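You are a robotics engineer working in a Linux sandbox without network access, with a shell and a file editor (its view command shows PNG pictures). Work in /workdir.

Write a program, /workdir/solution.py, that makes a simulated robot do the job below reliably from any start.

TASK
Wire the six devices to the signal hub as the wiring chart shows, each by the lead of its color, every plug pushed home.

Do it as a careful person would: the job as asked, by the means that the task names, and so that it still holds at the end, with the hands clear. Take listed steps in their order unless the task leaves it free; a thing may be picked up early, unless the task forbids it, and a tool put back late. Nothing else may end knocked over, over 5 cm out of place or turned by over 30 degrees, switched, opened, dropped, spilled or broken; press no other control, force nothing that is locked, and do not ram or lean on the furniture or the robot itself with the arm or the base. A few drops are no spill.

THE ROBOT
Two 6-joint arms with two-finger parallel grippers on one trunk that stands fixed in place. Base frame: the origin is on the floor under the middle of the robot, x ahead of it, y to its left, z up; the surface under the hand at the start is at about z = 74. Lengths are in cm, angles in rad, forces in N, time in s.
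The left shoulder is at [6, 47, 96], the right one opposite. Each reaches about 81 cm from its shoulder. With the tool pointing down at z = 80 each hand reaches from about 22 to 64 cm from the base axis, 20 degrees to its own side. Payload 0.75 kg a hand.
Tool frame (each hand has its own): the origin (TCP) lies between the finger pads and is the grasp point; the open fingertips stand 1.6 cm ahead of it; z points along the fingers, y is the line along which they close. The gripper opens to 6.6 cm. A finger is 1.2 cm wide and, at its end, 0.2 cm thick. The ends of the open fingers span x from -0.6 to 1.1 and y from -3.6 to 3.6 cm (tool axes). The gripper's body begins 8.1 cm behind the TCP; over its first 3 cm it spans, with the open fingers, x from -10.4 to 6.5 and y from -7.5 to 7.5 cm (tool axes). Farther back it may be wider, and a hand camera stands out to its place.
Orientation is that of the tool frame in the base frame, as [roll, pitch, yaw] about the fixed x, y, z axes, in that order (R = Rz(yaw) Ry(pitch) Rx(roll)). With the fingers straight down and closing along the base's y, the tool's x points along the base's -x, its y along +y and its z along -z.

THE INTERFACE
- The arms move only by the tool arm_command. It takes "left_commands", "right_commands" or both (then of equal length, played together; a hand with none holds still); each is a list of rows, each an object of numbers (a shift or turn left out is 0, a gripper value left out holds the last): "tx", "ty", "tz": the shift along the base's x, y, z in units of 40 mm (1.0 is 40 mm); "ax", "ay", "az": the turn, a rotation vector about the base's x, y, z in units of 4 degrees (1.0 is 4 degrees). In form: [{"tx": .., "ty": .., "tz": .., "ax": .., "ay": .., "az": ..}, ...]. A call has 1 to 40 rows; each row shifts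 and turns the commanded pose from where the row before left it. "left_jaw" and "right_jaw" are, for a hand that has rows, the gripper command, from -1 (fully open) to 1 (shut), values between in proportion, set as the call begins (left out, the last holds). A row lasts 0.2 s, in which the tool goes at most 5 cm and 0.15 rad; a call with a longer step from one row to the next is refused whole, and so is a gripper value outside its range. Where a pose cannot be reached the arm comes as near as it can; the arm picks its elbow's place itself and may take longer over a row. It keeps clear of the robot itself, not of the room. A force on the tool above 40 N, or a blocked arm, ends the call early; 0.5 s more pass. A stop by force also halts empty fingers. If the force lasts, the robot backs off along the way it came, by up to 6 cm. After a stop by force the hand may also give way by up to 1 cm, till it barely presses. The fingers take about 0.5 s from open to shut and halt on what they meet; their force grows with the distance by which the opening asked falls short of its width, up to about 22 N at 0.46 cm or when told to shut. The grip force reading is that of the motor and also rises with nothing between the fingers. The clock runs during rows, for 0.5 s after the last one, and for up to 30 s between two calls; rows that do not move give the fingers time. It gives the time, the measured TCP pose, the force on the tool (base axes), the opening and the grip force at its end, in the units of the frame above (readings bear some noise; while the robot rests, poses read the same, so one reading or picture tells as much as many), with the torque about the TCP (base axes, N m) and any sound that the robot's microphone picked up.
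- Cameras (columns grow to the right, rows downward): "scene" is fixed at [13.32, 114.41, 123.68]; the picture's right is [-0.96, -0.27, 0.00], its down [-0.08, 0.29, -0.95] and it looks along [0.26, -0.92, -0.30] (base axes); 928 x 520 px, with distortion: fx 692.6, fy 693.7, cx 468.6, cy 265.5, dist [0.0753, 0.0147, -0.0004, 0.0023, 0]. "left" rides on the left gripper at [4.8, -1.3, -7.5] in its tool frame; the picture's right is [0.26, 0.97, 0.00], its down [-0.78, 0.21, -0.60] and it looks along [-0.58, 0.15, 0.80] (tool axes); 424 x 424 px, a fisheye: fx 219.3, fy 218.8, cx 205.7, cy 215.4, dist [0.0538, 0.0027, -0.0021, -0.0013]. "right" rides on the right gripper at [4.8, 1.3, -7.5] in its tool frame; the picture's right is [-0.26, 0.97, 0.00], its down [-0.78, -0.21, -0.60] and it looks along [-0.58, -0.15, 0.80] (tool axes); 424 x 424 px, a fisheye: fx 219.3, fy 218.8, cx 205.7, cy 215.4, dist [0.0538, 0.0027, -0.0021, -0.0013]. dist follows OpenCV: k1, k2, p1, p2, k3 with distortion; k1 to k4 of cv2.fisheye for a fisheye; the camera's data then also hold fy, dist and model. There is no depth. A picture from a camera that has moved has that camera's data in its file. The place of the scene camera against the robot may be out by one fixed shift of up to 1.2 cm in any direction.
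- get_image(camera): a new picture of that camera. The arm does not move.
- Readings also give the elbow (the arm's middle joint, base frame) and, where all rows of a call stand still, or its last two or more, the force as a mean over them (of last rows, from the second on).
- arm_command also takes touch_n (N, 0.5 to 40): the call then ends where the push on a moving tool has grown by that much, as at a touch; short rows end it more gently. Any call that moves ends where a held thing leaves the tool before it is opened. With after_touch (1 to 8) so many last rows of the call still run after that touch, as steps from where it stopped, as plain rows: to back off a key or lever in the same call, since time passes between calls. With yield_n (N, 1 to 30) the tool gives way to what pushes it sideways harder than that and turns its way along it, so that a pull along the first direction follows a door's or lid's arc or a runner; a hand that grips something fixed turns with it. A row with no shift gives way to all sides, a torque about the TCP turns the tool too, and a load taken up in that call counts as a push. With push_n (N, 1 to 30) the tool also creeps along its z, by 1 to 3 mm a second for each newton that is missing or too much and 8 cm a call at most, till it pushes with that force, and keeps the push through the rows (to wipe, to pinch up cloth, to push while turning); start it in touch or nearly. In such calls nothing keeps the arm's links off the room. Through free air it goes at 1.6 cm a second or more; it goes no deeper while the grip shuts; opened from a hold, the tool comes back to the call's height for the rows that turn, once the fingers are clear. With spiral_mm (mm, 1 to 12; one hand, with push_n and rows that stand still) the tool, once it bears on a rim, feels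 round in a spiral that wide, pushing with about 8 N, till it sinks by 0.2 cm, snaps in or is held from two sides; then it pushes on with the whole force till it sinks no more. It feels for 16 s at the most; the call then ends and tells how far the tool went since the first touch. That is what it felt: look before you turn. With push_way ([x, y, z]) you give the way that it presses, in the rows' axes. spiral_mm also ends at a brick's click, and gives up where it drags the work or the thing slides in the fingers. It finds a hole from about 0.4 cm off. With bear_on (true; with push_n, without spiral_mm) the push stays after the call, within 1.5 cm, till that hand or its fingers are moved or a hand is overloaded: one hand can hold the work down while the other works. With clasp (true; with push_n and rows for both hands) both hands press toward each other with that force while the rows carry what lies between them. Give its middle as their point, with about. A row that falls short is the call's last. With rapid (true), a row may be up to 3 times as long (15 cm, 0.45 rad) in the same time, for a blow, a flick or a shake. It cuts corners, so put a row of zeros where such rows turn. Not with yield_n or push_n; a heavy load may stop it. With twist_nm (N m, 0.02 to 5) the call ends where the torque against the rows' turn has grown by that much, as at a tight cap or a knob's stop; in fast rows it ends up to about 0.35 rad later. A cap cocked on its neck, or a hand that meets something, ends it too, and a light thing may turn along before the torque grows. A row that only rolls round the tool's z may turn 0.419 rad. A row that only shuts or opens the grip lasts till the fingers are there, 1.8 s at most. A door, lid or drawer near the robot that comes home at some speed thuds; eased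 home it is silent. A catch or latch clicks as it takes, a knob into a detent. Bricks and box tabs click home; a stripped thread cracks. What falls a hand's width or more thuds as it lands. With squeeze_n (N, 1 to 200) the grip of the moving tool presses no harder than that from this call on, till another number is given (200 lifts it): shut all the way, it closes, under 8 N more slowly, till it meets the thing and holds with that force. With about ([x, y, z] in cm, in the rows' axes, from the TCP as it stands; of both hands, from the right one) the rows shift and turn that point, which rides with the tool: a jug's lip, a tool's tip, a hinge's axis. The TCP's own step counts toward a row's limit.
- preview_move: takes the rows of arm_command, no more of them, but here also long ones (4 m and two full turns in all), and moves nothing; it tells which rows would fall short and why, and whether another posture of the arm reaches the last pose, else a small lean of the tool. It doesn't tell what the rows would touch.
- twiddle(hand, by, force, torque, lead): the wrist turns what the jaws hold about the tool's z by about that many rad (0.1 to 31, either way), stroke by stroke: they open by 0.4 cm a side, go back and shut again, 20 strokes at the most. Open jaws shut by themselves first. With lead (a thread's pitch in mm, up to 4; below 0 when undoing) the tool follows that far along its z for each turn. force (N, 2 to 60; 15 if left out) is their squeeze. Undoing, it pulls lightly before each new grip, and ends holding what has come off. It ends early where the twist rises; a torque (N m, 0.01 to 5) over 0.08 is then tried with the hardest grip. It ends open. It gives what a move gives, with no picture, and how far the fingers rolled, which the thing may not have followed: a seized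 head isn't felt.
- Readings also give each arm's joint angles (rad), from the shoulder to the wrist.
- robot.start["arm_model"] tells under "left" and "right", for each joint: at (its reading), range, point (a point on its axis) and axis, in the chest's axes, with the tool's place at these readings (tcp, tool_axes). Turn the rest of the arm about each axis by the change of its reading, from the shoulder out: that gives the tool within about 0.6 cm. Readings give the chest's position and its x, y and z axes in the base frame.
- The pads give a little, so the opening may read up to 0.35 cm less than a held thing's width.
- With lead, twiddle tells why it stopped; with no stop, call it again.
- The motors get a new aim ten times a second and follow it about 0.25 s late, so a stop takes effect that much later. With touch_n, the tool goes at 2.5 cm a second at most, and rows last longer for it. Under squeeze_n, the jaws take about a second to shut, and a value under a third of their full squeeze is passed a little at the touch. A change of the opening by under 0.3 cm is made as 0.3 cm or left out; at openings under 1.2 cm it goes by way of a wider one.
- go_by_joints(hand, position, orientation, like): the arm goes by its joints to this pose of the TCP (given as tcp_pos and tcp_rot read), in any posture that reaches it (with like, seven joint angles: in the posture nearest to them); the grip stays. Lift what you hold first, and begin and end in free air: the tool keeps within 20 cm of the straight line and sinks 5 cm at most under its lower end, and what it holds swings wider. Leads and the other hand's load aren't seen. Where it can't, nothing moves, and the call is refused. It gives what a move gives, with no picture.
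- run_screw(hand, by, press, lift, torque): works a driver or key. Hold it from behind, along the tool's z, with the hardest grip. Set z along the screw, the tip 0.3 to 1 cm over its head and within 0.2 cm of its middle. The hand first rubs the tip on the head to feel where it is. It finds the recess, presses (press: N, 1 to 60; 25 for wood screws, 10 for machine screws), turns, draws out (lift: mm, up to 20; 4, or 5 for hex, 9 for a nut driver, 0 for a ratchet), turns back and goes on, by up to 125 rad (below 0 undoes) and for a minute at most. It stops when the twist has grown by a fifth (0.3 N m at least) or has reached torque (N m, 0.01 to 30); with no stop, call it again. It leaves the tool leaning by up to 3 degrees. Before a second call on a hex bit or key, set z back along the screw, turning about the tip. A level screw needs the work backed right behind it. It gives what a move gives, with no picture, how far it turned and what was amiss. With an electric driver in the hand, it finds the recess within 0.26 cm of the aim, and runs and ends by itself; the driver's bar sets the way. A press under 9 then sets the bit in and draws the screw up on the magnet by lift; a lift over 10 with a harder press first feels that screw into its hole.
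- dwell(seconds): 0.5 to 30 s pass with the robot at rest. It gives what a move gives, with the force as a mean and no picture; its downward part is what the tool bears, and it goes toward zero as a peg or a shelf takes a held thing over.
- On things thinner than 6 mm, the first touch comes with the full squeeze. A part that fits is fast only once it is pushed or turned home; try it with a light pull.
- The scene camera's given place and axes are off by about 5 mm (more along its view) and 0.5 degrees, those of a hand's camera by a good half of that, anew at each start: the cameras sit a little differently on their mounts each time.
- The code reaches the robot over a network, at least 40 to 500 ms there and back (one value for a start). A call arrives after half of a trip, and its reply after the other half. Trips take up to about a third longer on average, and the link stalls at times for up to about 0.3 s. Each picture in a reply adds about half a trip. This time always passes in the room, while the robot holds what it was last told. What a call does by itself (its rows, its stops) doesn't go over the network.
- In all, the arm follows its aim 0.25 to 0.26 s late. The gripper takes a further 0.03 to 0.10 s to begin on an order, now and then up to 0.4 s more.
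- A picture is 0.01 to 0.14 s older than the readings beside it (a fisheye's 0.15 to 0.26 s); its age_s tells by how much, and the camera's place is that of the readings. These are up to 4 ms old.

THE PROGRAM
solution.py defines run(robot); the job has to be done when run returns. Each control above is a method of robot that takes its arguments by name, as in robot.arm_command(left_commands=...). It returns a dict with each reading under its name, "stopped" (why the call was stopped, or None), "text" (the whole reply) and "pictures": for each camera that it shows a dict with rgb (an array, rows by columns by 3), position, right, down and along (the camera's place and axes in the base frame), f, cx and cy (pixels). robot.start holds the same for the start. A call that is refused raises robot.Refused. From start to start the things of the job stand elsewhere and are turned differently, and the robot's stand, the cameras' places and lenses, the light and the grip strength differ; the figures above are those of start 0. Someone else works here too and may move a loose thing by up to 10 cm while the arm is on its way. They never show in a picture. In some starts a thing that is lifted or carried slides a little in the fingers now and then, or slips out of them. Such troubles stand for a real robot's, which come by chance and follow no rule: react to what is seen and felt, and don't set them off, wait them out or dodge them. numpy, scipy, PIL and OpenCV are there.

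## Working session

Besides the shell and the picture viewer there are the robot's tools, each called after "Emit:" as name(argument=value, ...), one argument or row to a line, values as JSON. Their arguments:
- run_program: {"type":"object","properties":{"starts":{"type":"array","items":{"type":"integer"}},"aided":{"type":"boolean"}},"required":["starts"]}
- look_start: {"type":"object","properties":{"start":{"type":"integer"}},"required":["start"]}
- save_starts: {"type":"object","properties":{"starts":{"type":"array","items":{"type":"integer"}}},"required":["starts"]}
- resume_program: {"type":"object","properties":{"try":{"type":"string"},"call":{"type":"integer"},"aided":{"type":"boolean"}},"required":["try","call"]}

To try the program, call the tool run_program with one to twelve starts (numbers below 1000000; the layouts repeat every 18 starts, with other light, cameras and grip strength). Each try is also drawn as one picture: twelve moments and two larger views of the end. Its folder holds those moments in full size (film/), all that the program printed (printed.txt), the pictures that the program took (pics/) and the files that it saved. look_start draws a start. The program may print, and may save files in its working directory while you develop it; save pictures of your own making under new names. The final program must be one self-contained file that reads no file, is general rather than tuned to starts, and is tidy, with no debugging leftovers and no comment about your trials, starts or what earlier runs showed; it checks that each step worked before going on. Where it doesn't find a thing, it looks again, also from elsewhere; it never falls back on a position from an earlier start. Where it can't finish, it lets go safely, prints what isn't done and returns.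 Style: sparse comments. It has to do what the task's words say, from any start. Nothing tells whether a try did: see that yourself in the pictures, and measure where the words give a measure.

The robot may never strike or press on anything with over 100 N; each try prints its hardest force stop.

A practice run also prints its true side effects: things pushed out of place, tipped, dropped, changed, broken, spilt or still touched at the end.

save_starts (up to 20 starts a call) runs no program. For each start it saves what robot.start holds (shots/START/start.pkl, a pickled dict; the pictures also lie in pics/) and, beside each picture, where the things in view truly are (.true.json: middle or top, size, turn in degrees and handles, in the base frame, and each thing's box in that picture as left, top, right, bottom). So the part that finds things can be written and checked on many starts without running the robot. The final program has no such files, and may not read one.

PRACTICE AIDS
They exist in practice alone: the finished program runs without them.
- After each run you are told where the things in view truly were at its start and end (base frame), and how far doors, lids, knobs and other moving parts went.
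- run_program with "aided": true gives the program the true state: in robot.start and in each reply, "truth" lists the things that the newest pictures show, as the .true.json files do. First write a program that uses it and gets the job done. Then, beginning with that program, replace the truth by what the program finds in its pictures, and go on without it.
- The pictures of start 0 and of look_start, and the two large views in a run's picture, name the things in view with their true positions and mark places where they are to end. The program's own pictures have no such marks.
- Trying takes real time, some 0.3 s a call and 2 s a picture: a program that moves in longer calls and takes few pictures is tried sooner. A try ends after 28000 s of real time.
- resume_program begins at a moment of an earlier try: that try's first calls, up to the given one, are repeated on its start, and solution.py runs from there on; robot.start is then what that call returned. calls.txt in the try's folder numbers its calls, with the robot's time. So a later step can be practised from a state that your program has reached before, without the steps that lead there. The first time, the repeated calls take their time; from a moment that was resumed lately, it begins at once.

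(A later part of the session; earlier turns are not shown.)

View /workdir/tmp/m.png

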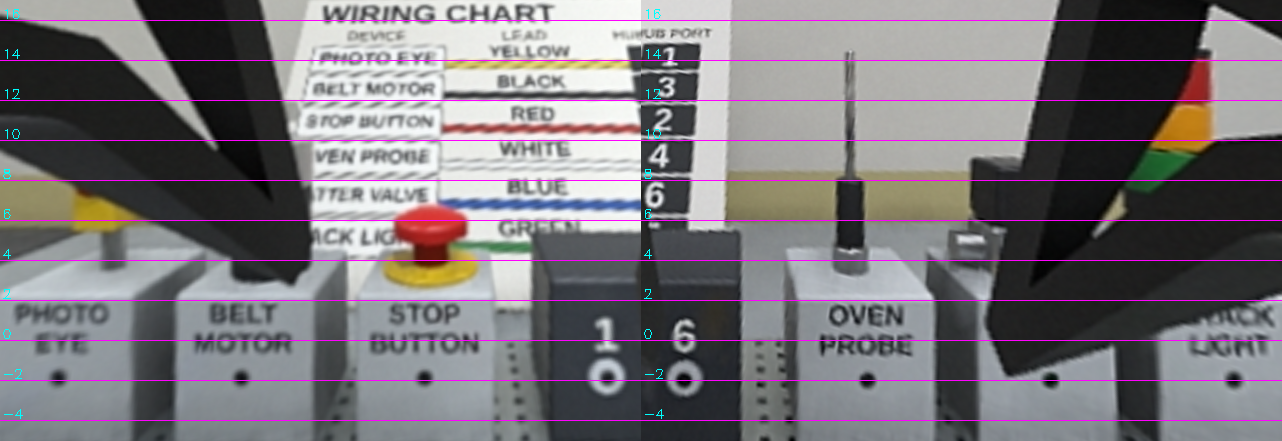

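```bash
cd /workdir; ls; wc -l *.py; cat core.py
```

```text
__pycache__
core.py
core_old.py
dev.py
exp007.py
mont.py
pics
plugs.py
runs
shots
solution.py
start0
t1.py
t10.py
t11.py
t12.py
t13.py
t14.py
t15.py
t16.py
t17.py
t18.py
t19.py
t2.py
t20.py
t21.py
t22.py
t23.py
t24.py
t25.py
t26.py
t3.py
t4.py
t5.py
t6.py
t7.py
t8.py
t9.py
tmp
vw.py
  491 core.py
  425 core_old.py
   69 dev.py
   59 exp007.py
   20 mont.py
  161 plugs.py
   61 solution.py
   20 t1.py
    4 t10.py
   16 t11.py
   22 t12.py
   16 t13.py
   49 t14.py
   22 t15.py
   12 t16.py
   19 t17.py
   19 t18.py
   12 t19.py
   16 t2.py
   14 t20.py
   17 t21.py
   16 t22.py
    7 t23.py
   14 t24.py
   18 t25.py
    6 t26.py
   62 t3.py
   22 t4.py
   81 t5.py
   22 t6.py
   25 t7.py
   42 t8.py
   18 t9.py
   13 vw.py
 1890 total
import itertools

import cv2
import numpy as np
from scipy.spatial.transform import Rotation as Rot

# Panel frame: x into the sockets' face, y along the row to the left, z up from the socket row.
SOCKET_Y = np.array([32.5, 24.5, 16.5, 8.5, 5.1, 1.7, -1.7, -5.1, -8.5, -16.5, -24.5, -32.5])
IS_PORT = np.array([0] * 3 + [1] * 6 + [0] * 3)
SOCKETS = np.stack([np.where(IS_PORT, -0.08, -0.16), SOCKET_Y, np.zeros(12)], 1)
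RAIL_HOLES = np.array([[-0.025, 1.27 * (i + 0.5), -3.92] for i in range(-28, 28)])
TABLE = -4.475
PANEL_GUESS = np.array([52.0, 0.0, 74.0 - TABLE])
DEG = np.pi / 180
# Tool frame, y measured outward from the pad: three edges of a finger, and its whole outline from the camera.
FINGER_EDGES = np.array([[[0.55, -0.04, 1.54], [-0.12, -0.06, 1.49]], [[-0.12, -0.06, 1.49], [-2.09, 0.48, -4.0]],
                         [[0.79, 0.25, 1.5], [1.49, 1.66, -1.9]]])
FINGER_HULL = np.array([[0.7, -0.05, 1.6], [-0.15, -0.06, 1.55], [-2.2, 0.45, -4.0], [-2.5, 0.8, -8.0], [1.6, 0.6, -4.0],
                        [0.8, 0.27, 1.55], [1.55, 1.7, -1.9], [1.6, 2.9, -3.0], [1.0, 4.2, -4.0], [1.0, 4.2, -8.0]])
STIFFNESS = np.array([200.0, 170.0, 240.0, 60.0, 60.0, 30.0])
DEAD_BAND = np.array([4.8, 0.28, 8.7, 2.2, 2.0, 5.3]) * 1e-3
WRIST_TO_TCP = 20.0


def rotvec(v):
    return cv2.Rodrigues(np.asarray(v, float))[0]


def log_rot(m):
    return Rot.from_matrix(m).as_rotvec()


def level_frame(yaw, pitch=0.0, roll=0.0):
    return rotvec([0, 0, yaw]) @ rotvec([0, pitch, 0]) @ rotvec([roll, 0, 0])


def hand_frame(yaw, tilt, roll=0.0):
    """Tool axes with the fingers down and leaning forward by tilt along the heading yaw."""
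    return level_frame(yaw, 0, roll) @ rotvec([0, -tilt, 0]) @ np.diag([-1.0, 1.0, -1.0])


def camera_axes(picture):
    return Rot.from_matrix(np.array([picture['right'], picture['down'], picture['along']]).T).as_matrix()


def wrap(a):
    return (a + np.pi) % (2 * np.pi) - np.pi


def solve(residuals, prior, start=None, rounds=8, scale=2.0):
    """Robust least squares with a zero-mean prior of the given spreads; gives the fit and its covariance."""
    prior = np.asarray(prior, float)
    x = np.zeros(len(prior)) if start is None else np.array(start, float)
    for _ in range(rounds):
        r = residuals(x)
        jac = np.stack([(residuals(x + 1e-5 * e) - r) / 1e-5 for e in np.eye(len(x))], 1)
        w = 1 / (1 + (r / scale) ** 2)
        info = jac.T @ (jac * w[:, None]) + np.diag(prior ** -2.0)
        step = np.linalg.solve(info, jac.T @ (w * r) + x / prior ** 2)
        x = x - step
        if np.abs(step / prior).max() < 1e-3:
            break
    return x, np.linalg.inv(info)


class View:
    """A fisheye picture with the pose of the tool that carries the camera."""

    def __init__(self, picture, mount, tcp, axes, opening):
        self.rgb = np.asarray(picture['rgb'], np.float32)
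        self.gray = self.rgb.mean(2)
        self.focal = np.array([picture['f'], picture['fy']])
        self.centre = np.array([picture['cx'], picture['cy']])
        self.dist = np.asarray(picture['dist'], float)
        self.mount, self.opening = mount, opening
        self.place(tcp, axes)
        self.mask_fingers()

    def place(self, tcp, axes):
        self.tcp, self.axes = tcp, axes
        self.eye, self.look = tcp + axes @ self.mount[0], axes @ self.mount[1]

    def bend(self, t):
        k = self.dist
        return 1 + t * t * (k[0] + t * t * (k[1] + t * t * (k[2] + t * t * k[3])))

    def project(self, points, nudge=None):
        eye, look = self.eye, self.look
        if nudge is not None:
            turn = rotvec(nudge[3:])
            eye, look = self.tcp + nudge[:3] + turn @ (eye - self.tcp), turn @ look
        c = (np.asarray(points, float) - eye) @ look
        r = np.hypot(c[..., 0], c[..., 1]) + 1e-9
        t = np.minimum(np.arctan2(r, c[..., 2]), 1.6)
        return c[..., :2] * (t * self.bend(t) / r)[..., None] * self.focal + self.centre

    def rays(self, pixels):
        m = (np.asarray(pixels, float) - self.centre) / self.focal
        r = np.hypot(m[..., 0], m[..., 1]) + 1e-9
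        t = r
        for _ in range(8):
            t = r / self.bend(t)
        return np.concatenate([m * (np.sin(t) / r)[..., None], np.cos(t)[..., None]], -1) @ self.look.T

    def inside(self, pixels, margin=3):
        size = np.array(self.gray.shape[::-1]) - 1
        return (((pixels > margin) & (pixels < size - margin)).all(-1)
                & (np.linalg.norm(pixels - self.centre, axis=-1) < 1.13 * self.focal[0] - margin))

    def sample(self, pixels, image=None, mode=cv2.INTER_CUBIC):
        uv = pixels.astype(np.float32)
        return cv2.remap(self.gray if image is None else image, uv[..., 0], uv[..., 1], mode)

    def finger_points(self, points, side):
        return self.tcp + (points * [1, side, 1] + [0, side * self.opening / 2, 0]) @ self.axes.T

    def mask_fingers(self):
        mask = np.zeros(self.gray.shape, np.uint8)
        for side in (-1, 1):
            outline = self.project(self.finger_points(FINGER_HULL, side))
            cv2.fillConvexPoly(mask, cv2.convexHull(outline.round().astype(np.int32)), 1)
        self.fingers = cv2.dilate(mask, np.ones((3, 3)))

    def clear(self, pixels, margin=3):
        u, v = np.moveaxis(np.clip(pixels.round().astype(int), 0, np.array(self.gray.shape[::-1]) - 1), -1, 0)
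        return self.inside(pixels, margin) & (self.fingers[v, u] == 0)

    def nudge(self, v):
        self.place(self.tcp + v[:3], rotvec(v[3:]) @ self.axes)


def find_edges(view, image, points, normals, reach):
    """For each outline point the nearby step down of image across it: pixel, direction, height."""
    pixels = view.project(points)
    way = view.project(points + 0.02 * normals) - pixels
    way /= np.linalg.norm(way, axis=1, keepdims=True)
    along = np.stack([-way[:, 1], way[:, 0]], 1)
    steps = np.arange(-reach - 1.5, reach + 1.6, 0.5)
    lines = pixels[:, None] + steps[None, :, None] * way[:, None]
    profile = np.mean([view.sample(lines + s * along[:, None], image) for s in (-1, 0, 1)], 0)
    drop = profile[:, :-4] - profile[:, 4:]
    steps = steps[2:-2]
    peak = (drop[:, 1:-1] >= drop[:, :-2]) & (drop[:, 1:-1] >= drop[:, 2:])
    best = np.argmax(peak * drop[:, 1:-1] * np.exp(-0.5 * (steps[1:-1] / reach) ** 2), 1) + 1
    rows = np.arange(len(points))
    a, b, c = drop[rows, best - 1], drop[rows, best], drop[rows, best + 1]
    offset = steps[best] + 0.5 * np.clip((a - c) / (2 * (a - 2 * b + c) - 1e-6), -1, 1)
    return pixels + offset[:, None] * way, way, b * peak[rows, best - 1] * view.inside(pixels)


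def fit_mount(view):
    """The camera's true place on the gripper, from where it sees the fingers' edges."""
    spans = [(a, b, np.linspace(0.1, 0.9, n)[:, None]) for (a, b), n in zip(FINGER_EDGES, (5, 14, 14))]
    points, ahead, inner = (np.vstack([view.finger_points(p, side) for side in (-1, 1)]) for p in (
        np.vstack([a + t * (b - a) for a, b, t in spans]), np.vstack([b + 0 * t for a, b, t in spans]),
        np.tile([0, 0.9, -1], (33, 1))))
    image, start, fits = -60 * np.log(view.gray + 15), (view.tcp, view.axes), []
    for guess in (0, -0.6, 0.6):
        x = np.r_[guess * view.look[:, 2], 0, 0, 0]
        for reach in (12, 8, 5, 3, 2, 1.5):
            view.nudge(x)
            normals = np.cross(ahead - points, points - view.eye)
            normals *= np.sign(((points - inner) * normals).sum(1))[:, None] / np.linalg.norm(normals, axis=1)[:, None]
            edges, way, height = find_edges(view, image, points, normals, reach)
            view.place(*start)
            weight = np.clip(height / 15, 0, 1)
            x, _ = solve(lambda v: ((view.project(points, v) - edges) * way).sum(1) * weight / (0.2 * reach),
                         [0.3] * 3 + [0.004] * 3, x, rounds=4, scale=1)
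        fits.append((np.mean((np.abs(((view.project(points, x) - edges) * way).sum(1)) < 0.5) & (weight > 0.3)), x))
    share, x = max(fits, key=lambda f: f[0])
    view.nudge(x)
    mount = start[1].T @ (view.eye - start[0]), start[1].T @ view.look
    view.place(*start)
    return mount, share


def face_grid(centre, half_y, half_z, per_cm):
    ny, nz = int(round(half_y * per_cm)), int(round(half_z * per_cm))
    z, y = np.meshgrid(-np.arange(-nz, nz + 1) / per_cm, -np.arange(-ny, ny + 1) / per_cm, indexing='ij')
    return np.stack([np.zeros_like(y), y, z], -1) + centre


def disc_template(radii, shades, per_cm):
    n = int(np.ceil(radii[-1] * per_cm))
    r = np.hypot(*np.mgrid[-n:n + 1, -n:n + 1]) / per_cm
    t = np.full_like(r, shades[-1])
    for radius, shade in list(zip(radii, shades))[-2::-1]:
        w = np.clip((radius - r) * per_cm / 1.5 + 0.5, 0, 1)
        t = t * (1 - w) + shade * w
    return t.astype(np.float32)


PER_CM = 16
DOT = disc_template([0.3, 0.9], [0, 1], PER_CM)
RING = disc_template([0.3, 0.78, 1.1], [0, 1, 0.2], PER_CM)
EYE = disc_template([0.3, 0.55], [0, 1], PER_CM)
HOLE = disc_template([0.2, 0.42], [0, 1], PER_CM)


def find_marks(view, template, centre, half_y, half_z, least, contrast):
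    """Places on the panel's face near centre that look like the template: rows of y, z, likeness."""
    half = template.shape[0] // 2 / PER_CM
    pixels = view.project(face_grid(centre, half_y + half, half_z + half, PER_CM))
    image = view.sample(pixels)
    like = cv2.matchTemplate(image, template, cv2.TM_CCOEFF_NORMED)
    flat = template - template.mean()
    depth = cv2.matchTemplate(image, flat / (flat ** 2).sum(), cv2.TM_CCORR)
    unseen = cv2.matchTemplate((~view.clear(pixels)).astype(np.float32), np.ones_like(template), cv2.TM_CCORR)
    peak = (like == cv2.dilate(like, np.ones((7, 7)))) & (like > least) & (depth > contrast) & (unseen < 0.5)
    found = []
    for i, j in np.argwhere(peak[1:-1, 1:-1]) + 1:
        di, dj = [(a - c) / (2 * (a - 2 * like[i, j] + c) - 1e-9)
                  for a, c in ((like[i - 1, j], like[i + 1, j]), (like[i, j - 1], like[i, j + 1]))]
        found.append([centre[1] - (j + dj - like.shape[1] // 2) / PER_CM,
                      centre[2] - (i + di - like.shape[0] // 2) / PER_CM, like[i, j]])
    return np.array(found).reshape(-1, 3)


def match_row(marks):
    """The largest set of marks (y, z, likeness, is a port) that fits the socket row: {socket: mark}."""
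    best, best_score = {}, 0
    for a, b in itertools.combinations(range(len(marks)), 2):
        dy, dz = marks[a, :2] - marks[b, :2]
        if abs(dy) < 2.2 or abs(dz / dy) > 0.4:
            continue
        for i, j in itertools.chain(zip(range(11), range(1, 12)), zip(range(1, 12), range(11))):
            if (IS_PORT[i] != marks[a, 3] or IS_PORT[j] != marks[b, 3] or abs(marks[a, 0] - SOCKET_Y[i]) > 18
                    or not 0.6 < dy / (SOCKET_Y[i] - SOCKET_Y[j]) < 1.6):
                continue
            row = {i: a, j: b}
            for n in sorted(set(range(12)) - {i, j}, key=lambda n: abs(SOCKET_Y[n] - SOCKET_Y[i])):
                near = sorted(row, key=lambda m: abs(SOCKET_Y[m] - SOCKET_Y[n]))[:3]
                y = np.polyval(np.polyfit(SOCKET_Y[near], marks[[row[m] for m in near], 0], 1), SOCKET_Y[n])
                z = np.polyval(np.polyfit(*marks[list(row.values()), :2].T, 1), y)
                gap = abs(SOCKET_Y[near[0]] - SOCKET_Y[n])
                miss = np.hypot((marks[:, 0] - y) / (0.3 + 0.2 * gap), (marks[:, 1] - z) / (0.2 + 0.03 * gap))
                miss[marks[:, 3] != IS_PORT[n]] = 9
                if miss.min() < 1 and miss.argmin() not in row.values():
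                    row[n] = miss.argmin()
            if len(row) > best_score:
                best, best_score = row, len(row)
    return best


def first_fix(view):
    """Finds the socket row anywhere ahead; gives the nudge that brings the view's pose onto the panel frame."""
    marks = np.vstack([np.c_[m, np.full(len(m), kind)] for kind, m in enumerate(
        find_marks(view, t, np.zeros(3), 50, 11, 0.68, 25) for t in (DOT, RING))])
    row = match_row(marks)
    if len(row) < 7 or len(set(IS_PORT[list(row)])) < 2:
        return None
    points = SOCKETS[list(row)]
    pixels = view.project(np.c_[np.zeros(len(row)), marks[list(row.values()), :2]])
    x, _ = solve(lambda v: (view.project(points, v) - pixels).ravel() / 0.3, [8, 8, 0.6, 0.15, 0.15, 0.15], rounds=25)
    return x if np.median(np.linalg.norm(view.project(points, x) - pixels, axis=1)) < 0.6 else None


def panel_fix(view, prior, empty):
    """The nudge that fits the view to the empty sockets and the rail's holes, the surest marks first."""
    marks = [(i, SOCKETS[i], RING if IS_PORT[i] else DOT, 0.75, 25, 0.2) for i in empty]
    marks += [(-1, p, HOLE, 0.68, 12, 0.4) for p in RAIL_HOLES]
    marks = [m for m in marks if np.linalg.norm(m[1] - view.eye) < (33 if m[0] < 0 else 45)
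             and abs(m[1][1] - view.eye[1]) < -2.2 * view.eye[0] and view.clear(view.project(m[1]), 0)]
    start, root = (view.tcp, view.axes), np.linalg.cholesky(prior)
    x, cov, seen = np.zeros(6), prior, []

    def window(point):
        sight = point - view.eye
        on_face = ((np.eye(3) - np.outer(sight / sight[0], [1, 0, 0]))[1:]
                   @ np.c_[np.eye(3), np.cross(np.eye(3), point - view.tcp).T])
        return 2.5 * np.sqrt(np.diag(on_face @ cov @ on_face.T)) + 0.15

    while marks:
        doubt = np.array([window(m[1])[0] / (0.8 if m[3] <= 0.7 else 3.0) for m in marks])
        if doubt.min() > 1:
            break
        now = doubt <= max(0.6, np.sort(doubt)[:3].max() * (doubt.min() > 0.6))
        for n in np.flatnonzero(now):
            index, point, template, least, contrast, noise = marks[n]
            size = window(point)
            wide = index >= 0 and size.max() >= 0.7
            found = find_marks(view, template if wide or index < 0 else EYE, point, *size, least, contrast)
            if len(found):
                cost = (((found[:, :2] - point[1:]) / size) ** 2).sum(1) - 5 * found[:, 2]
                seen.append((index, point, view.project(np.r_[point[0], found[cost.argmin(), :2]]), noise))
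            elif wide and least > 0.7:
                marks[n], now[n] = (index, point, template, 0.7, contrast, noise), False
        marks = list(itertools.compress(marks, ~now))
        if seen:
            points, pixels, noise = (np.array([s[k] for s in seen]) for k in (1, 2, 3))
            view.place(*start)
            x, cov = solve(lambda v: ((view.project(points, root @ v) - pixels) / noise[:, None]).ravel(), np.ones(6), x)
            cov = root @ cov @ root.T
            view.nudge(root @ x)
    good = [s[0] for s in seen if np.linalg.norm(view.project(s[1]) - s[2]) < 3 * s[3]]
    view.place(*start)
    sockets = [i for i in good if i >= 0]
    return dict(sockets=sockets, holes=len(good) - len(sockets), cov=cov, nudge=root @ x, surprise=np.linalg.norm(x),
                sound=len(good) + 3 * len(sockets) >= 7 and len(good) > 0.6 * len(seen))


class Chain:
    """Kinematics of one arm in the base frame."""

    def __init__(self, model, chest):
        self.used = [i for i, (low, high) in enumerate(model['range']) if high > low]
        self.at, self.range = np.array(model['at'])[self.used], np.array(model['range'])[self.used]
        self.points = np.array(model['point'])[self.used] + chest
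        self.axes = np.array(model['axis'])[self.used]
        self.axes /= np.linalg.norm(self.axes, axis=1, keepdims=True)
        self.tcp = np.array(model['tcp']) + chest
        self.tool = Rot.from_matrix(np.array(model['tool_axes']).T).as_matrix()

    def forward(self, q):
        turn, shift, axes, points = np.eye(3), np.zeros(3), [], []
        for axis, point, angle in zip(self.axes, self.points, q - self.at):
            axes.append(turn @ axis)
            points.append(turn @ point + shift)
            step = rotvec(axis * angle)
            turn, shift = turn @ step, shift + turn @ (point - step @ point)
        tcp, axes = turn @ self.tcp + shift, np.array(axes)
        return tcp, turn @ self.tool, np.vstack([np.cross(axes, tcp - np.array(points)).T, axes.T])

    def inverse(self, tcp, tool, q):
        weight = np.array([1, 1, 1, 20, 20, 20])
        for _ in range(40):
            p, r, jac = self.forward(q)
            miss = np.r_[tcp - p, log_rot(tool @ r.T)] * weight
            if np.linalg.norm(miss) < 3e-3:
                break
            jac = jac * weight[:, None]
            step = np.linalg.solve(jac.T @ jac + 0.05 * np.eye(6), jac.T @ miss)
            q = q + step * min(1, 0.5 / np.abs(step).max())
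            q[2] = max(q[2], 0.45)
        return q, np.linalg.norm(miss)


def eased(length, speed):
    """Shares of a way that slow down at its end, so that the soft joints do not swing past."""
    pieces = [0.25]
    while sum(pieces) < length:
        pieces.append(min(2 * pieces[-1], speed))
    return np.cumsum(pieces[::-1]) / sum(pieces)


class Arm:
    """One arm, posed in the panel frame.

    A Kalman filter holds what the readings lack: the joints' offsets, the panel's shift and turn, and a local rest.
    """
    LOCAL = np.array([0.1] * 3 + [0.3 * DEG] * 3)

    def __init__(self, robot, side):
        start = robot.start
        self.robot, self.side, self.sign = robot, side, 1 if side == 'left' else -1
        self.chain = Chain(start['arm_model'][side], np.array(start['chest position']))
        self.state = np.zeros(18)
        self.cov = np.diag(np.r_[np.array([1, 0.5, 0.7, 3.5, 2.5, 2.5]) * DEG, 8, 8, 0.35, 0.003, 0.003, 0.05,
                                 self.LOCAL] ** 2)
        self.lead = np.zeros(6)
        self.read(start)
        picture = start['pictures'][side]
        self.given_mount = (self.read_axes.T @ (picture['position'] - self.read_tcp),
                            self.read_axes.T @ camera_axes(picture))
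        self.mount, self.mount_share = fit_mount(View(picture, self.given_mount, np.zeros(3), np.eye(3), self.opening))

    def read(self, reply):
        self.q = np.array(reply[self.side + '_joint angles'])[self.chain.used]
        self.opening = reply[self.side + '_opening']
        self.force = np.array(reply[self.side + '_force'])
        self.heard = reply.get('heard') or ''
        self.note(np.array(reply[self.side + '_tcp_pos']), Rot.from_euler('xyz', reply[self.side + '_tcp_rot']).as_matrix())

    def note(self, read_tcp, read_axes):
        self.read_tcp, self.read_axes = read_tcp, read_axes
        p, r, _ = self.chain.forward(self.q)
        self.mismatch = read_tcp - p - PANEL_GUESS, read_axes @ r.T

    def pose(self):
        p, r, _ = self.chain.forward(self.q + self.state[:6])
        turn = rotvec(self.state[9:12])
        return (turn @ (p + self.mismatch[0] + self.state[6:9]) + self.state[12:15],
                rotvec(self.state[15:]) @ turn @ self.mismatch[1] @ r)

    def joints_for(self, tcp, axes, near=None, margin=0.1):
        """Joint angles for a pose, on the wrist branch nearest to near; None where it is out of reach."""
        near = self.q if near is None else near
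        turn = rotvec(self.state[9:12])
        p = turn.T @ (tcp - self.state[12:15]) - self.state[6:9] - self.mismatch[0]
        r = self.mismatch[1].T @ turn.T @ rotvec(-self.state[15:]) @ axes
        q, miss = self.chain.inverse(p, r, near + self.state[:6])
        branches = [np.r_[q[:3], wrap(q[3:])], np.r_[q[:3], wrap(q[3:] * [1, -1, 1] + [np.pi, 0, np.pi])]]
        branches = [b - self.state[:6] for b in branches]
        room = [np.minimum(b - self.chain.range[:, 0], self.chain.range[:, 1] - b) for b in branches]
        costs = [np.abs(b - near).sum() + 10 * (r[3::2].min() < margin) + 100 * (r.min() < 0.03)
                 for b, r in zip(branches, room)]
        return branches[np.argmin(costs)] if miss < 0.3 and min(costs) < 100 else None

    def look(self):
        picture = self.robot.get_image(camera=self.side)['pictures'][self.side]
        axes = camera_axes(picture) @ self.given_mount[1].T
        self.note(picture['position'] - axes @ self.given_mount[0], axes)
        return View(picture, self.mount, *self.pose(), self.opening)

    def sensitivity(self):
        panel = np.eye(6)
        panel[:3, 3:] = np.cross(np.eye(3), self.pose()[0]).T
        return np.c_[self.chain.forward(self.q + self.state[:6])[2], panel, np.eye(6)]

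    def learn(self, view, nudge, cov=None):
        """Takes in a fix of the view's pose, and moves the view there."""
        h = self.sensitivity()
        prior = h @ self.cov @ h.T
        view.nudge(nudge)
        for _ in range(3):
            tcp, axes = self.pose()
            gain = self.cov @ self.sensitivity().T @ np.linalg.inv(prior)
            self.state += gain @ np.r_[view.tcp - tcp, log_rot(view.axes @ axes.T)]
        self.cov += gain @ (cov - prior) @ gain.T
        self.cov = (self.cov + self.cov.T) / 2

    def see(self, empty):
        view, h = self.look(), self.sensitivity()
        view.fix = panel_fix(view, h @ self.cov @ h.T, empty)
        if view.fix['sound']:
            self.learn(view, view.fix['nudge'], view.fix['cov'])
        return view

    def command(self, rows, opening=None, **options):
        if opening is not None:
            options[self.side + '_jaw'] = float(np.clip(1 - opening / 3.3, -1, 1))
        before = self.q
        reply = self.robot.arm_command(**{self.side + '_commands': rows}, **options)
        self.read(reply)
        keep = np.exp(-np.linalg.norm((self.q - before) * [3, 3, 3, 1, 1, 1]) - 0.02)
        fade = np.r_[np.ones(12), np.full(6, keep)]
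        self.state *= fade
        self.cov = self.cov * np.outer(fade, fade) + np.diag(np.r_[np.zeros(12), (1 - keep ** 2) * self.LOCAL ** 2])
        if reply['stopped']:
            self.lead = np.zeros(6)
        return reply

    def way(self, q0, q1, shares):
        """Joint angles along a straight line of the TCP, with the wrist's joints turning evenly."""
        p0, p1 = self.chain.forward(q0)[0], self.chain.forward(q1)[0]
        for share in shares:
            q = q0 + share * (q1 - q0)
            for _ in range(3):
                p, _, jac = self.chain.forward(q)
                jac = jac[:3, :3]
                q[:3] += np.linalg.solve(jac.T @ jac + 4 * np.eye(3), jac.T @ (p0 + share * (p1 - p0) - p))
            yield q

    def move(self, tcp, axes, speed=3.0, force=None, **options):
        """Goes to a pose, leading each joint by its friction and by what the wanted force bends it."""
        far = np.linalg.norm(tcp - self.pose()[0]) > 3 or np.linalg.norm(log_rot(axes @ self.pose()[1].T)) > 0.2
        q0, q1 = self.q, self.joints_for(tcp, axes, margin=0.5 if np.linalg.norm(tcp - self.pose()[0]) > 8 else 0.1)
        if q1 is None:
            raise OutOfReach()
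        (p0, r0, _), (p1, r1, jac) = self.chain.forward(q0), self.chain.forward(q1)
        length = max(np.linalg.norm(p1 - p0), speed / 0.1 * np.linalg.norm(log_rot(r1 @ r0.T)),
                     speed / 0.16 * np.abs(q1 - q0).max(), 0.3 * (force is not None))
        shares = eased(length, speed)
        path = [q0] + list(self.way(q0, q1, shares))
        rates = q1 - (path[-min(4, len(path))] if far else q0)
        band = DEAD_BAND.copy()
        band[1] *= np.linalg.norm((p1 - WRIST_TO_TCP * r1[:, 2] - self.chain.points[1])[:2])
        lead = np.where(np.abs(rates) > 5e-4, np.sign(rates) * band, np.clip(self.lead, -band, band))
        if force is not None:
            lead = lead + jac[:3].T @ force / 100 / STIFFNESS
        aims = [self.chain.forward(q + self.lead + s * (lead - self.lead))[:2] for q, s in zip(path, np.r_[0, shares])]
        rows = []
        for (pa, ra), (pb, rb) in zip(aims, aims[1:]):
            step = np.r_[(pb - pa) / 4, log_rot(rb @ ra.T) / DEG / 4]
            count = int(max(np.linalg.norm(step[:3]) / 1.2, np.linalg.norm(step[3:]) / 2.1)) + 1
            rows += [dict(zip(('tx', 'ty', 'tz', 'ax', 'ay', 'az'), map(float, step / count)))] * count
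        for first in range(0, len(rows), 40):
            reply = self.command(rows[first:first + 40], **options)
            if reply['stopped']:
                return reply
        if force is None:
            trust = np.where(np.abs(self.q - q0) > 2e-3, 0.0 if far else 0.4, 1.0)
            self.lead = np.clip(lead + trust * (q1 - self.q), -band - 2e-3, band + 2e-3)
        else:
            self.lead = lead + q1 - self.q
        self.wanted = q1
        return reply


class OutOfReach(Exception):
    pass
```

```bash
cd /workdir; cat plugs.py; cat vw.py; cat exp007.py
```

```text
from core import *

# Plug frame: origin in the middle of the body, x toward the pin.
BODY = np.array([1.575, 0.735, 0.735])
ROUNDING = 0.24
SLEEVE = [1.2, 0.5, 0.27]
PIN = 1.0
EDGE_SHRINK = 0.22
COLOURS = {'red': (1, -0.5, -0.5), 'yellow': (0.5, 0.5, -1), 'green': (-0.5, 1, -0.5), 'blue': (-0.5, -0.5, 1),
           'white': (1 / 3, 1 / 3, 1 / 3), 'black': (-1 / 3, -1 / 3, -1 / 3)}


def crosses_box(eye, points, half):
    way = points - eye
    with np.errstate(divide='ignore', invalid='ignore'):
        a, b = (-half - eye) / way, (half - eye) / way
    return np.minimum(a, b).max(1) < np.maximum(a, b).min(1)


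def plug_outline(eye, step=0.22):
    """Points on a plug's outline as seen from eye, with their outward normals, all in the plug frame."""
    core = BODY - ROUNDING
    points, normals = [], []
    for a in range(3):
        b, c = (a + 1) % 3, (a + 2) % 3
        for sb, sc in itertools.product((-1, 1), repeat=2):
            if (sb * eye[b] > core[b]) == (sc * eye[c] > core[c]):
                continue
            corner = np.zeros(3)
            corner[b], corner[c] = sb * core[b], sc * core[c]
            normal = np.cross(np.eye(3)[a], corner - eye)
            normal *= np.sign(normal @ corner) / np.linalg.norm(normal)
            for t in np.linspace(-0.92, 0.92, int(2 * core[a] / step) + 1) * core[a]:
                points.append(corner + ROUNDING * normal + t * np.eye(3)[a])
                normals.append(normal)
    points, normals = np.array(points), np.array(normals)
    length, wide, narrow = SLEEVE
    t = np.linspace(0, 3.0, 16)
    spine = np.c_[-BODY[0] - t, 0 * t, 0 * t] - eye
    way = (points - eye) / np.linalg.norm(points - eye, axis=1, keepdims=True)
    gap = np.linalg.norm(np.cross(way[:, None], spine[None]), axis=2) - np.interp(t, [0, length], [wide, narrow])
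    clear = gap.min(1) > 0.08
    points, normals = list(points[clear]), list(normals[clear])
    slope = (wide - narrow) / length
    across = np.hypot(eye[1], eye[2])
    opening = (wide + slope * (eye[0] + BODY[0])) / across
    if abs(opening) < 0.95:
        for side in (-1, 1):
            angle = np.arctan2(eye[2], eye[1]) + side * np.arccos(opening)
            out = np.array([0, np.cos(angle), np.sin(angle)])
            for t in np.linspace(0.1, length - 0.1, 6):
                point = np.array([-BODY[0] - t, 0, 0]) + (wide - slope * t) * out
                if not crosses_box(eye, point[None], BODY)[0]:
                    points.append(point)
                    normals.append((out - [slope, 0, 0]) / np.hypot(1, slope))
    return np.array(points), np.array(normals)


def behind_pad(view, points):
    eye, points = view.mount[0], (points - view.tcp) @ view.axes
    pad = np.sign(eye[1]) * BODY[1]
    x, _, z = (eye + (points - eye) * ((pad - eye[1]) / (points[:, 1] - eye[1] + 1e-6))[:, None]).T
    return (np.abs(x - 0.25 + 0.09 * (1.6 - z)) < 0.65 + 0.25 * (1.6 - z)) & (z < 1.75) & (z > -7)


def fit_plug(view, colour, centre, axes, prior, reaches=(4, 2.5, 1.5, 1.5), held=False):
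    """Fits the outline; prior gives the spreads of shift and turn along the plug's own axes."""
    image = view.rgb @ np.float32(COLOURS[colour])
    x = np.zeros(6)

    def posed(v):
        return centre + axes @ v[:3], axes @ rotvec(v[3:])

    for reach in reaches:
        p, r = posed(x)
        points, normals = plug_outline(r.T @ (view.eye - p))
        edges, way, height = find_edges(view, image, p + points @ r.T, normals @ r.T, reach)
        seen = view.clear(view.project(p + points @ r.T)) if not held else ~behind_pad(view, p + points @ r.T)
        weight = np.clip((height - 4) / 10, 0, 1) * seen

        def misses(v):
            p, r = posed(v)
            return ((view.project(p + points @ r.T) - edges) * way).sum(1) - EDGE_SHRINK

        x, cov = solve(lambda v: weight * misses(v) / (0.2 * reach), prior, x, rounds=4, scale=1.5)
    good = (np.abs(misses(x)) < 0.7) & (weight > 0.3)
    return dict(centre=posed(x)[0], axes=posed(x)[1], cov=cov, share=good.sum() / max(seen.sum(), 1), count=good.sum(),
                edges=edges, good=good, points=points, miss=misses(x), way=way)


CHROMA = {'red': (0.75, -0.33, -0.43), 'yellow': (0.62, 0.42, -1.04), 'green': (-0.36, 0.42, -0.06),
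          'blue': (-0.44, -0.04, 0.48)}
MAP_X, MAP_Y, MAP_PER_CM = (-33.0, -0.6), (-46.0, 48.0), 5


def table_grid(height):
    x, y = np.meshgrid(np.arange(*MAP_X, 1 / MAP_PER_CM), np.arange(*MAP_Y, 1 / MAP_PER_CM), indexing='ij')
    return np.stack([x, y, np.full_like(x, TABLE + height)], -1)


def colour_maps(view, grid):
    """How much each spot of the grid looks like each lead's colour, judged against the table round it."""
    pixels = view.project(grid)
    seen = view.clear(pixels) & (np.linalg.norm(grid - view.eye, axis=-1) < 2.6 * (view.eye[2] - TABLE) + 4)
    image = np.log(np.maximum(view.sample(pixels, view.rgb), 0) + 8)
    if not seen.any():
        return {c: np.zeros(seen.shape, np.float32) for c in COLOURS}, seen
    table = np.median(image[seen], 0)
    image = image - table
    light = image.mean(2)
    chroma = image - light[..., None]
    grey = np.clip(2 - np.linalg.norm(chroma, axis=2) / 0.14, 0, 1)
    weight = (seen * (grey > 0.9)).astype(np.float32)
    for spread in (0.6, 0.25, 0.1):
        ground = (cv2.GaussianBlur(light * weight, (0, 0), 1.8 * MAP_PER_CM)
                  / (cv2.GaussianBlur(weight, (0, 0), 1.8 * MAP_PER_CM) + 1e-4))
        weight = (seen * (grey > 0.9) / (1 + ((light - ground) / spread) ** 4)).astype(np.float32)
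    maps = {'white': np.clip((light - ground) / 0.15, 0, 1) * grey, 'black': np.clip((ground - light) / 0.6, 0, 1) * grey}
    for colour, way in CHROMA.items():
        share = chroma @ np.float32(way) / np.dot(way, way)
        cosine = share * np.linalg.norm(way) / (np.linalg.norm(chroma, axis=2) + 1e-6)
        maps[colour] = np.clip(share / 0.55, 0, 1) * np.clip((cosine - 0.78) / 0.1, 0, 1)
    return {c: (m * seen).astype(np.float32) for c, m in maps.items()}, seen


def seek_plug(view, colour, spot):
    """The best lying pose near a spot, by the strength of the outline."""
    image = cv2.GaussianBlur(view.rgb @ np.float32(COLOURS[colour]), (0, 0), 0.8)
    shifts = np.array([[a, b, 0] for a in np.arange(-1.2, 1.3, 0.2) for b in np.arange(-0.45, 0.5, 0.15)])
    best = []
    for yaw in np.arange(-180, 180, 10) * DEG:
        axes = level_frame(yaw)
        points, normals = plug_outline(axes.T @ (view.eye - spot), 0.35)
        points = spot + (points[None] + shifts[:, None]) @ axes.T
        inner, outer = (view.sample(view.project(points + s * normals @ axes.T), image, cv2.INTER_LINEAR)
                        for s in (-0.17, 0.17))
        score = np.tanh((inner - outer) / 15).mean(1)
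        best.append((score.max(), yaw, spot + axes @ shifts[score.argmax()]))
    score, yaw, centre = max(best, key=lambda b: b[0])
    return centre, yaw, score


def find_plugs(view, colours=COLOURS, near=None, radius=4.0):
    """Plugs lying on the table in this view."""
    grid = table_grid(0.9)
    maps, _ = colour_maps(view, grid)
    disc = cv2.getStructuringElement(cv2.MORPH_ELLIPSE, (7, 7)).astype(np.float32)
    plugs = []
    for colour in colours:
        solid = cv2.filter2D(maps[colour], -1, disc / disc.sum())
        count, labels, stats, middles = cv2.connectedComponentsWithStats((solid > 0.7).astype(np.uint8))
        for n in range(1, count):
            spot = grid[labels == n].mean(0) - [0, 0, 0.9 - BODY[2]]
            if not 8 < stats[n, cv2.CC_STAT_AREA] < 600 or (near is not None and np.linalg.norm(spot - near) > radius):
                continue
            centre, yaw, score = seek_plug(view, colour, spot)
            if score < 0.5:
                continue
            fit = fit_plug(view, colour, centre, level_frame(yaw), [0.4, 0.4, 0.1, 0.02, 0.03, 0.15], (3, 2, 1.5))
            plugs.append(dict(fit, colour=colour, score=score, range=np.linalg.norm(centre - view.eye)))
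    return plugs
import sys,pickle,numpy as np,cv2
from core import *
def tile(ims,cols):
    while len(ims)%cols: ims.append(np.zeros_like(ims[0]))
    return np.vstack([np.hstack(ims[i:i+cols]) for i in range(0,len(ims),cols)])
def show(v,tag='',crop=(112,150,332,370),k=2,draw=None,gamma=.8):
    im=(255*(np.clip(v.rgb,0,255)/255)**gamma).astype(np.uint8)
    im=cv2.resize(im,None,fx=k,fy=k,interpolation=cv2.INTER_CUBIC)
    if draw: draw(im,lambda uv:tuple(int(round(16*((a+.5)*k-.5))) for a in uv))
    im=im[::-1,::-1]
    x0,y0,x1,y1=[int(c*k) for c in crop]; im=im[y0:y1,x0:x1].copy()
    cv2.putText(im,tag,(3,14),0,.5,(255,0,255),1); return im
def save(ims,cols,f='tmp/m.png'): cv2.imwrite(f,tile(list(ims),cols)[...,::-1])
import sys,pickle; sys.path.insert(0,'/workdir')
from plugs import *
import os
np.set_printoptions(precision=2,suppress=True,linewidth=200)
def run(robot):
    F=open('log.txt','w'); L=[]; S=int(os.getcwd().split('start')[-1]) if 'start' in os.getcwd() else 0
    def P(*a): print(*a,file=F,flush=True)
    C=Cell(robot); T=30*DEG; empty=set(range(12))
    def go(p,R,**k):
        r=A.move(np.array(p,float),R,**k); q,S=A.pose()
        P('  go',np.array(p),'miss',q-p,log_rot(S@R.T)/DEG,'F',A.force,'open',A.opening,r['stopped'],r['time'],[k+':'+str(r[k]) for k in r if 'sound' in k or 'hear' in k]); return r
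    def keep(tag,v,x=None): L.append((tag,A.side,v,A.q.copy(),A.error.copy(),x)); pickle.dump((L,C.moves),open('log.pkl','wb'))
    def fix(tag,s=.3,t=.02):
        v=A.look(); start=v.tcp,v.axes; f=panel_fix(v,[s]*3+[t]*3,empty); ok=f['holes']>5
        if ok: A.adopt(v)
        else: v.place(*start)
        P(tag,f['sockets'],f['holes'],'err',A.error[:3],A.error[3:]/DEG,'sd',np.sqrt(np.diag(f['cov']))*[1,1,1,57,57,57]); keep(tag,v); return v
    plugs={}
    for side,sg in(('left',1),('right',-1)):
        A=C.arms[side]
        go([-12,12*sg,10],hand_frame(0,35*DEG))
        v=A.look(); f=first_fix(v)
        if sg>0: C.origin[:2]=(A.read_tcp-v.tcp)[:2]
        A.adopt(v); P(C.origin,A.error,f['sockets'],f['holes']); keep('first',v)
        for y in (6,26):
            go([-17,y*sg,7],hand_frame(0,12*DEG)); v=fix('survey',.4,.03)
        plugs[side]=sorted([p for p in find_plugs(v,['red' if sg>0 else 'green']) if p['share']>.8],key=lambda p:abs(p['centre'][1]))
        go([-18,30*sg,14],hand_frame(0,20*DEG))
    offs={0:[(0,0),(0,0),(0,0),(0,0)],2:[(.15,0),(0,.15),(-.15,0),(0,-.15)],4:[(.3,0),(0,.3),(-.3,0),(0,-.3)],5:[(.5,0),(0,.5),(0,-.5),(-.5,0)]}[S]
    for (side,colour,k,sock),off in zip((('left','red',0,4),('left','red',1,2),('right','green',1,11),('right','green',0,7)),offs):
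        A=C.arms[side]; p=plugs[side][k]; P('====',side,colour,sock,off)
        def grasp(p):
            yaw=np.arctan2(p['axes'][1,0],p['axes'][0,0]); c=np.r_[p['centre'][:2],TABLE+BODY[2]]
            return c-level_frame(yaw)@[.55,0,-1.15],hand_frame(yaw,T)
        for h in (5,2.2):
            g,R=grasp(p); go(g+[0,0,h],R,opening=2.9); v=fix('above')
            c=[q for q in find_plugs(v,[colour],p['centre']) if q['share']>.6]; P('   plug',[(q['centre'],q['share']) for q in c])
            if c: p=c[0]
        g,R=grasp(p); go(g,R,speed=1); v=A.look(); keep('at',v,p)
        A.command([{}]*3,opening=0); t,Rt=A.pose(); P('shut',A.opening,t-g)
        hc=Rt.T@(p['centre']-t)*[1,0,1]; hR=hand_frame(0,T).T
        go(g+[0,0,5],R)
        def inhand(v,wide=1):
            f=fit_plug(v,colour,v.tcp+v.axes@hc,v.axes@hR,np.array([.2,.05,.2,.005,.08,.01])*wide,(4,2.5,1.5,1.5),held=True)
            c,r=v.axes.T@(f['centre']-v.tcp),v.axes.T@f['axes']; L[-1]=L[-1][:5]+(f,)
            P('   hand',hand_frame(0,T)@c,log_rot(hand_frame(0,T)@r)/DEG,round(f['share'],2),f['count'],'sd',np.sqrt(np.diag(f['cov']))*[1,1,1,57,57,57],'tip',f['centre']+f['axes'][:,0]*(BODY[0]+PIN)-SOCKETS[sock],'rot',log_rot(f['axes'])/DEG); return c,r
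        def at(d): R=hR.T; return SOCKETS[sock]+[-d-BODY[0]-PIN,off[0],off[1]]-R@hc,R
        for d in (4,2.5,1.4,.6):
            go(*at(d)); hc,hR=inhand(fix(f'd{d}',.3 if d==4 else .12,.02 if d==4 else .006))
        for d in (.1,-.3,-.7,-1.1,-1.1,-1.1,-1.1):
            n=0 if d>-1 else n+7
            r=go(*at(d),speed=.3,force=np.array([n,0,0.])); t,Rt=A.pose(); P('      tip',t+Rt@(hc+hR[:,0]*(BODY[0]+PIN))-SOCKETS[sock],[l for l in r['text'].split('\n') if not l.startswith(('left','right','chest','time'))])
            if r['stopped']: break
        inhand(fix('pushed',.15,.01))
        t,Rt=A.pose(); go(t,Rt,force=np.zeros(3)); A.command([{}]*2,opening=2.4); t,Rt=A.pose(); fix('open',.15,.01)
        go(t+[-1.5,0,3],Rt); v=fix('off'); empty.discard(sock)
        f=fit_plug(v,colour,SOCKETS[sock]-[BODY[0],0,0],np.eye(3),[.4,.1,.1,.1,.1,.1],(5,3,1.5,1.5)); P('   seat',f['centre']-SOCKETS[sock],log_rot(f['axes'])/DEG,f['share']); L[-1]=L[-1][:5]+(f,); keep('end',v)
        if k==(side=='left'): go([-18,30*(1 if side=='left' else -1),14],hand_frame(0,20*DEG))
    robot.get_image(camera='scene')
```

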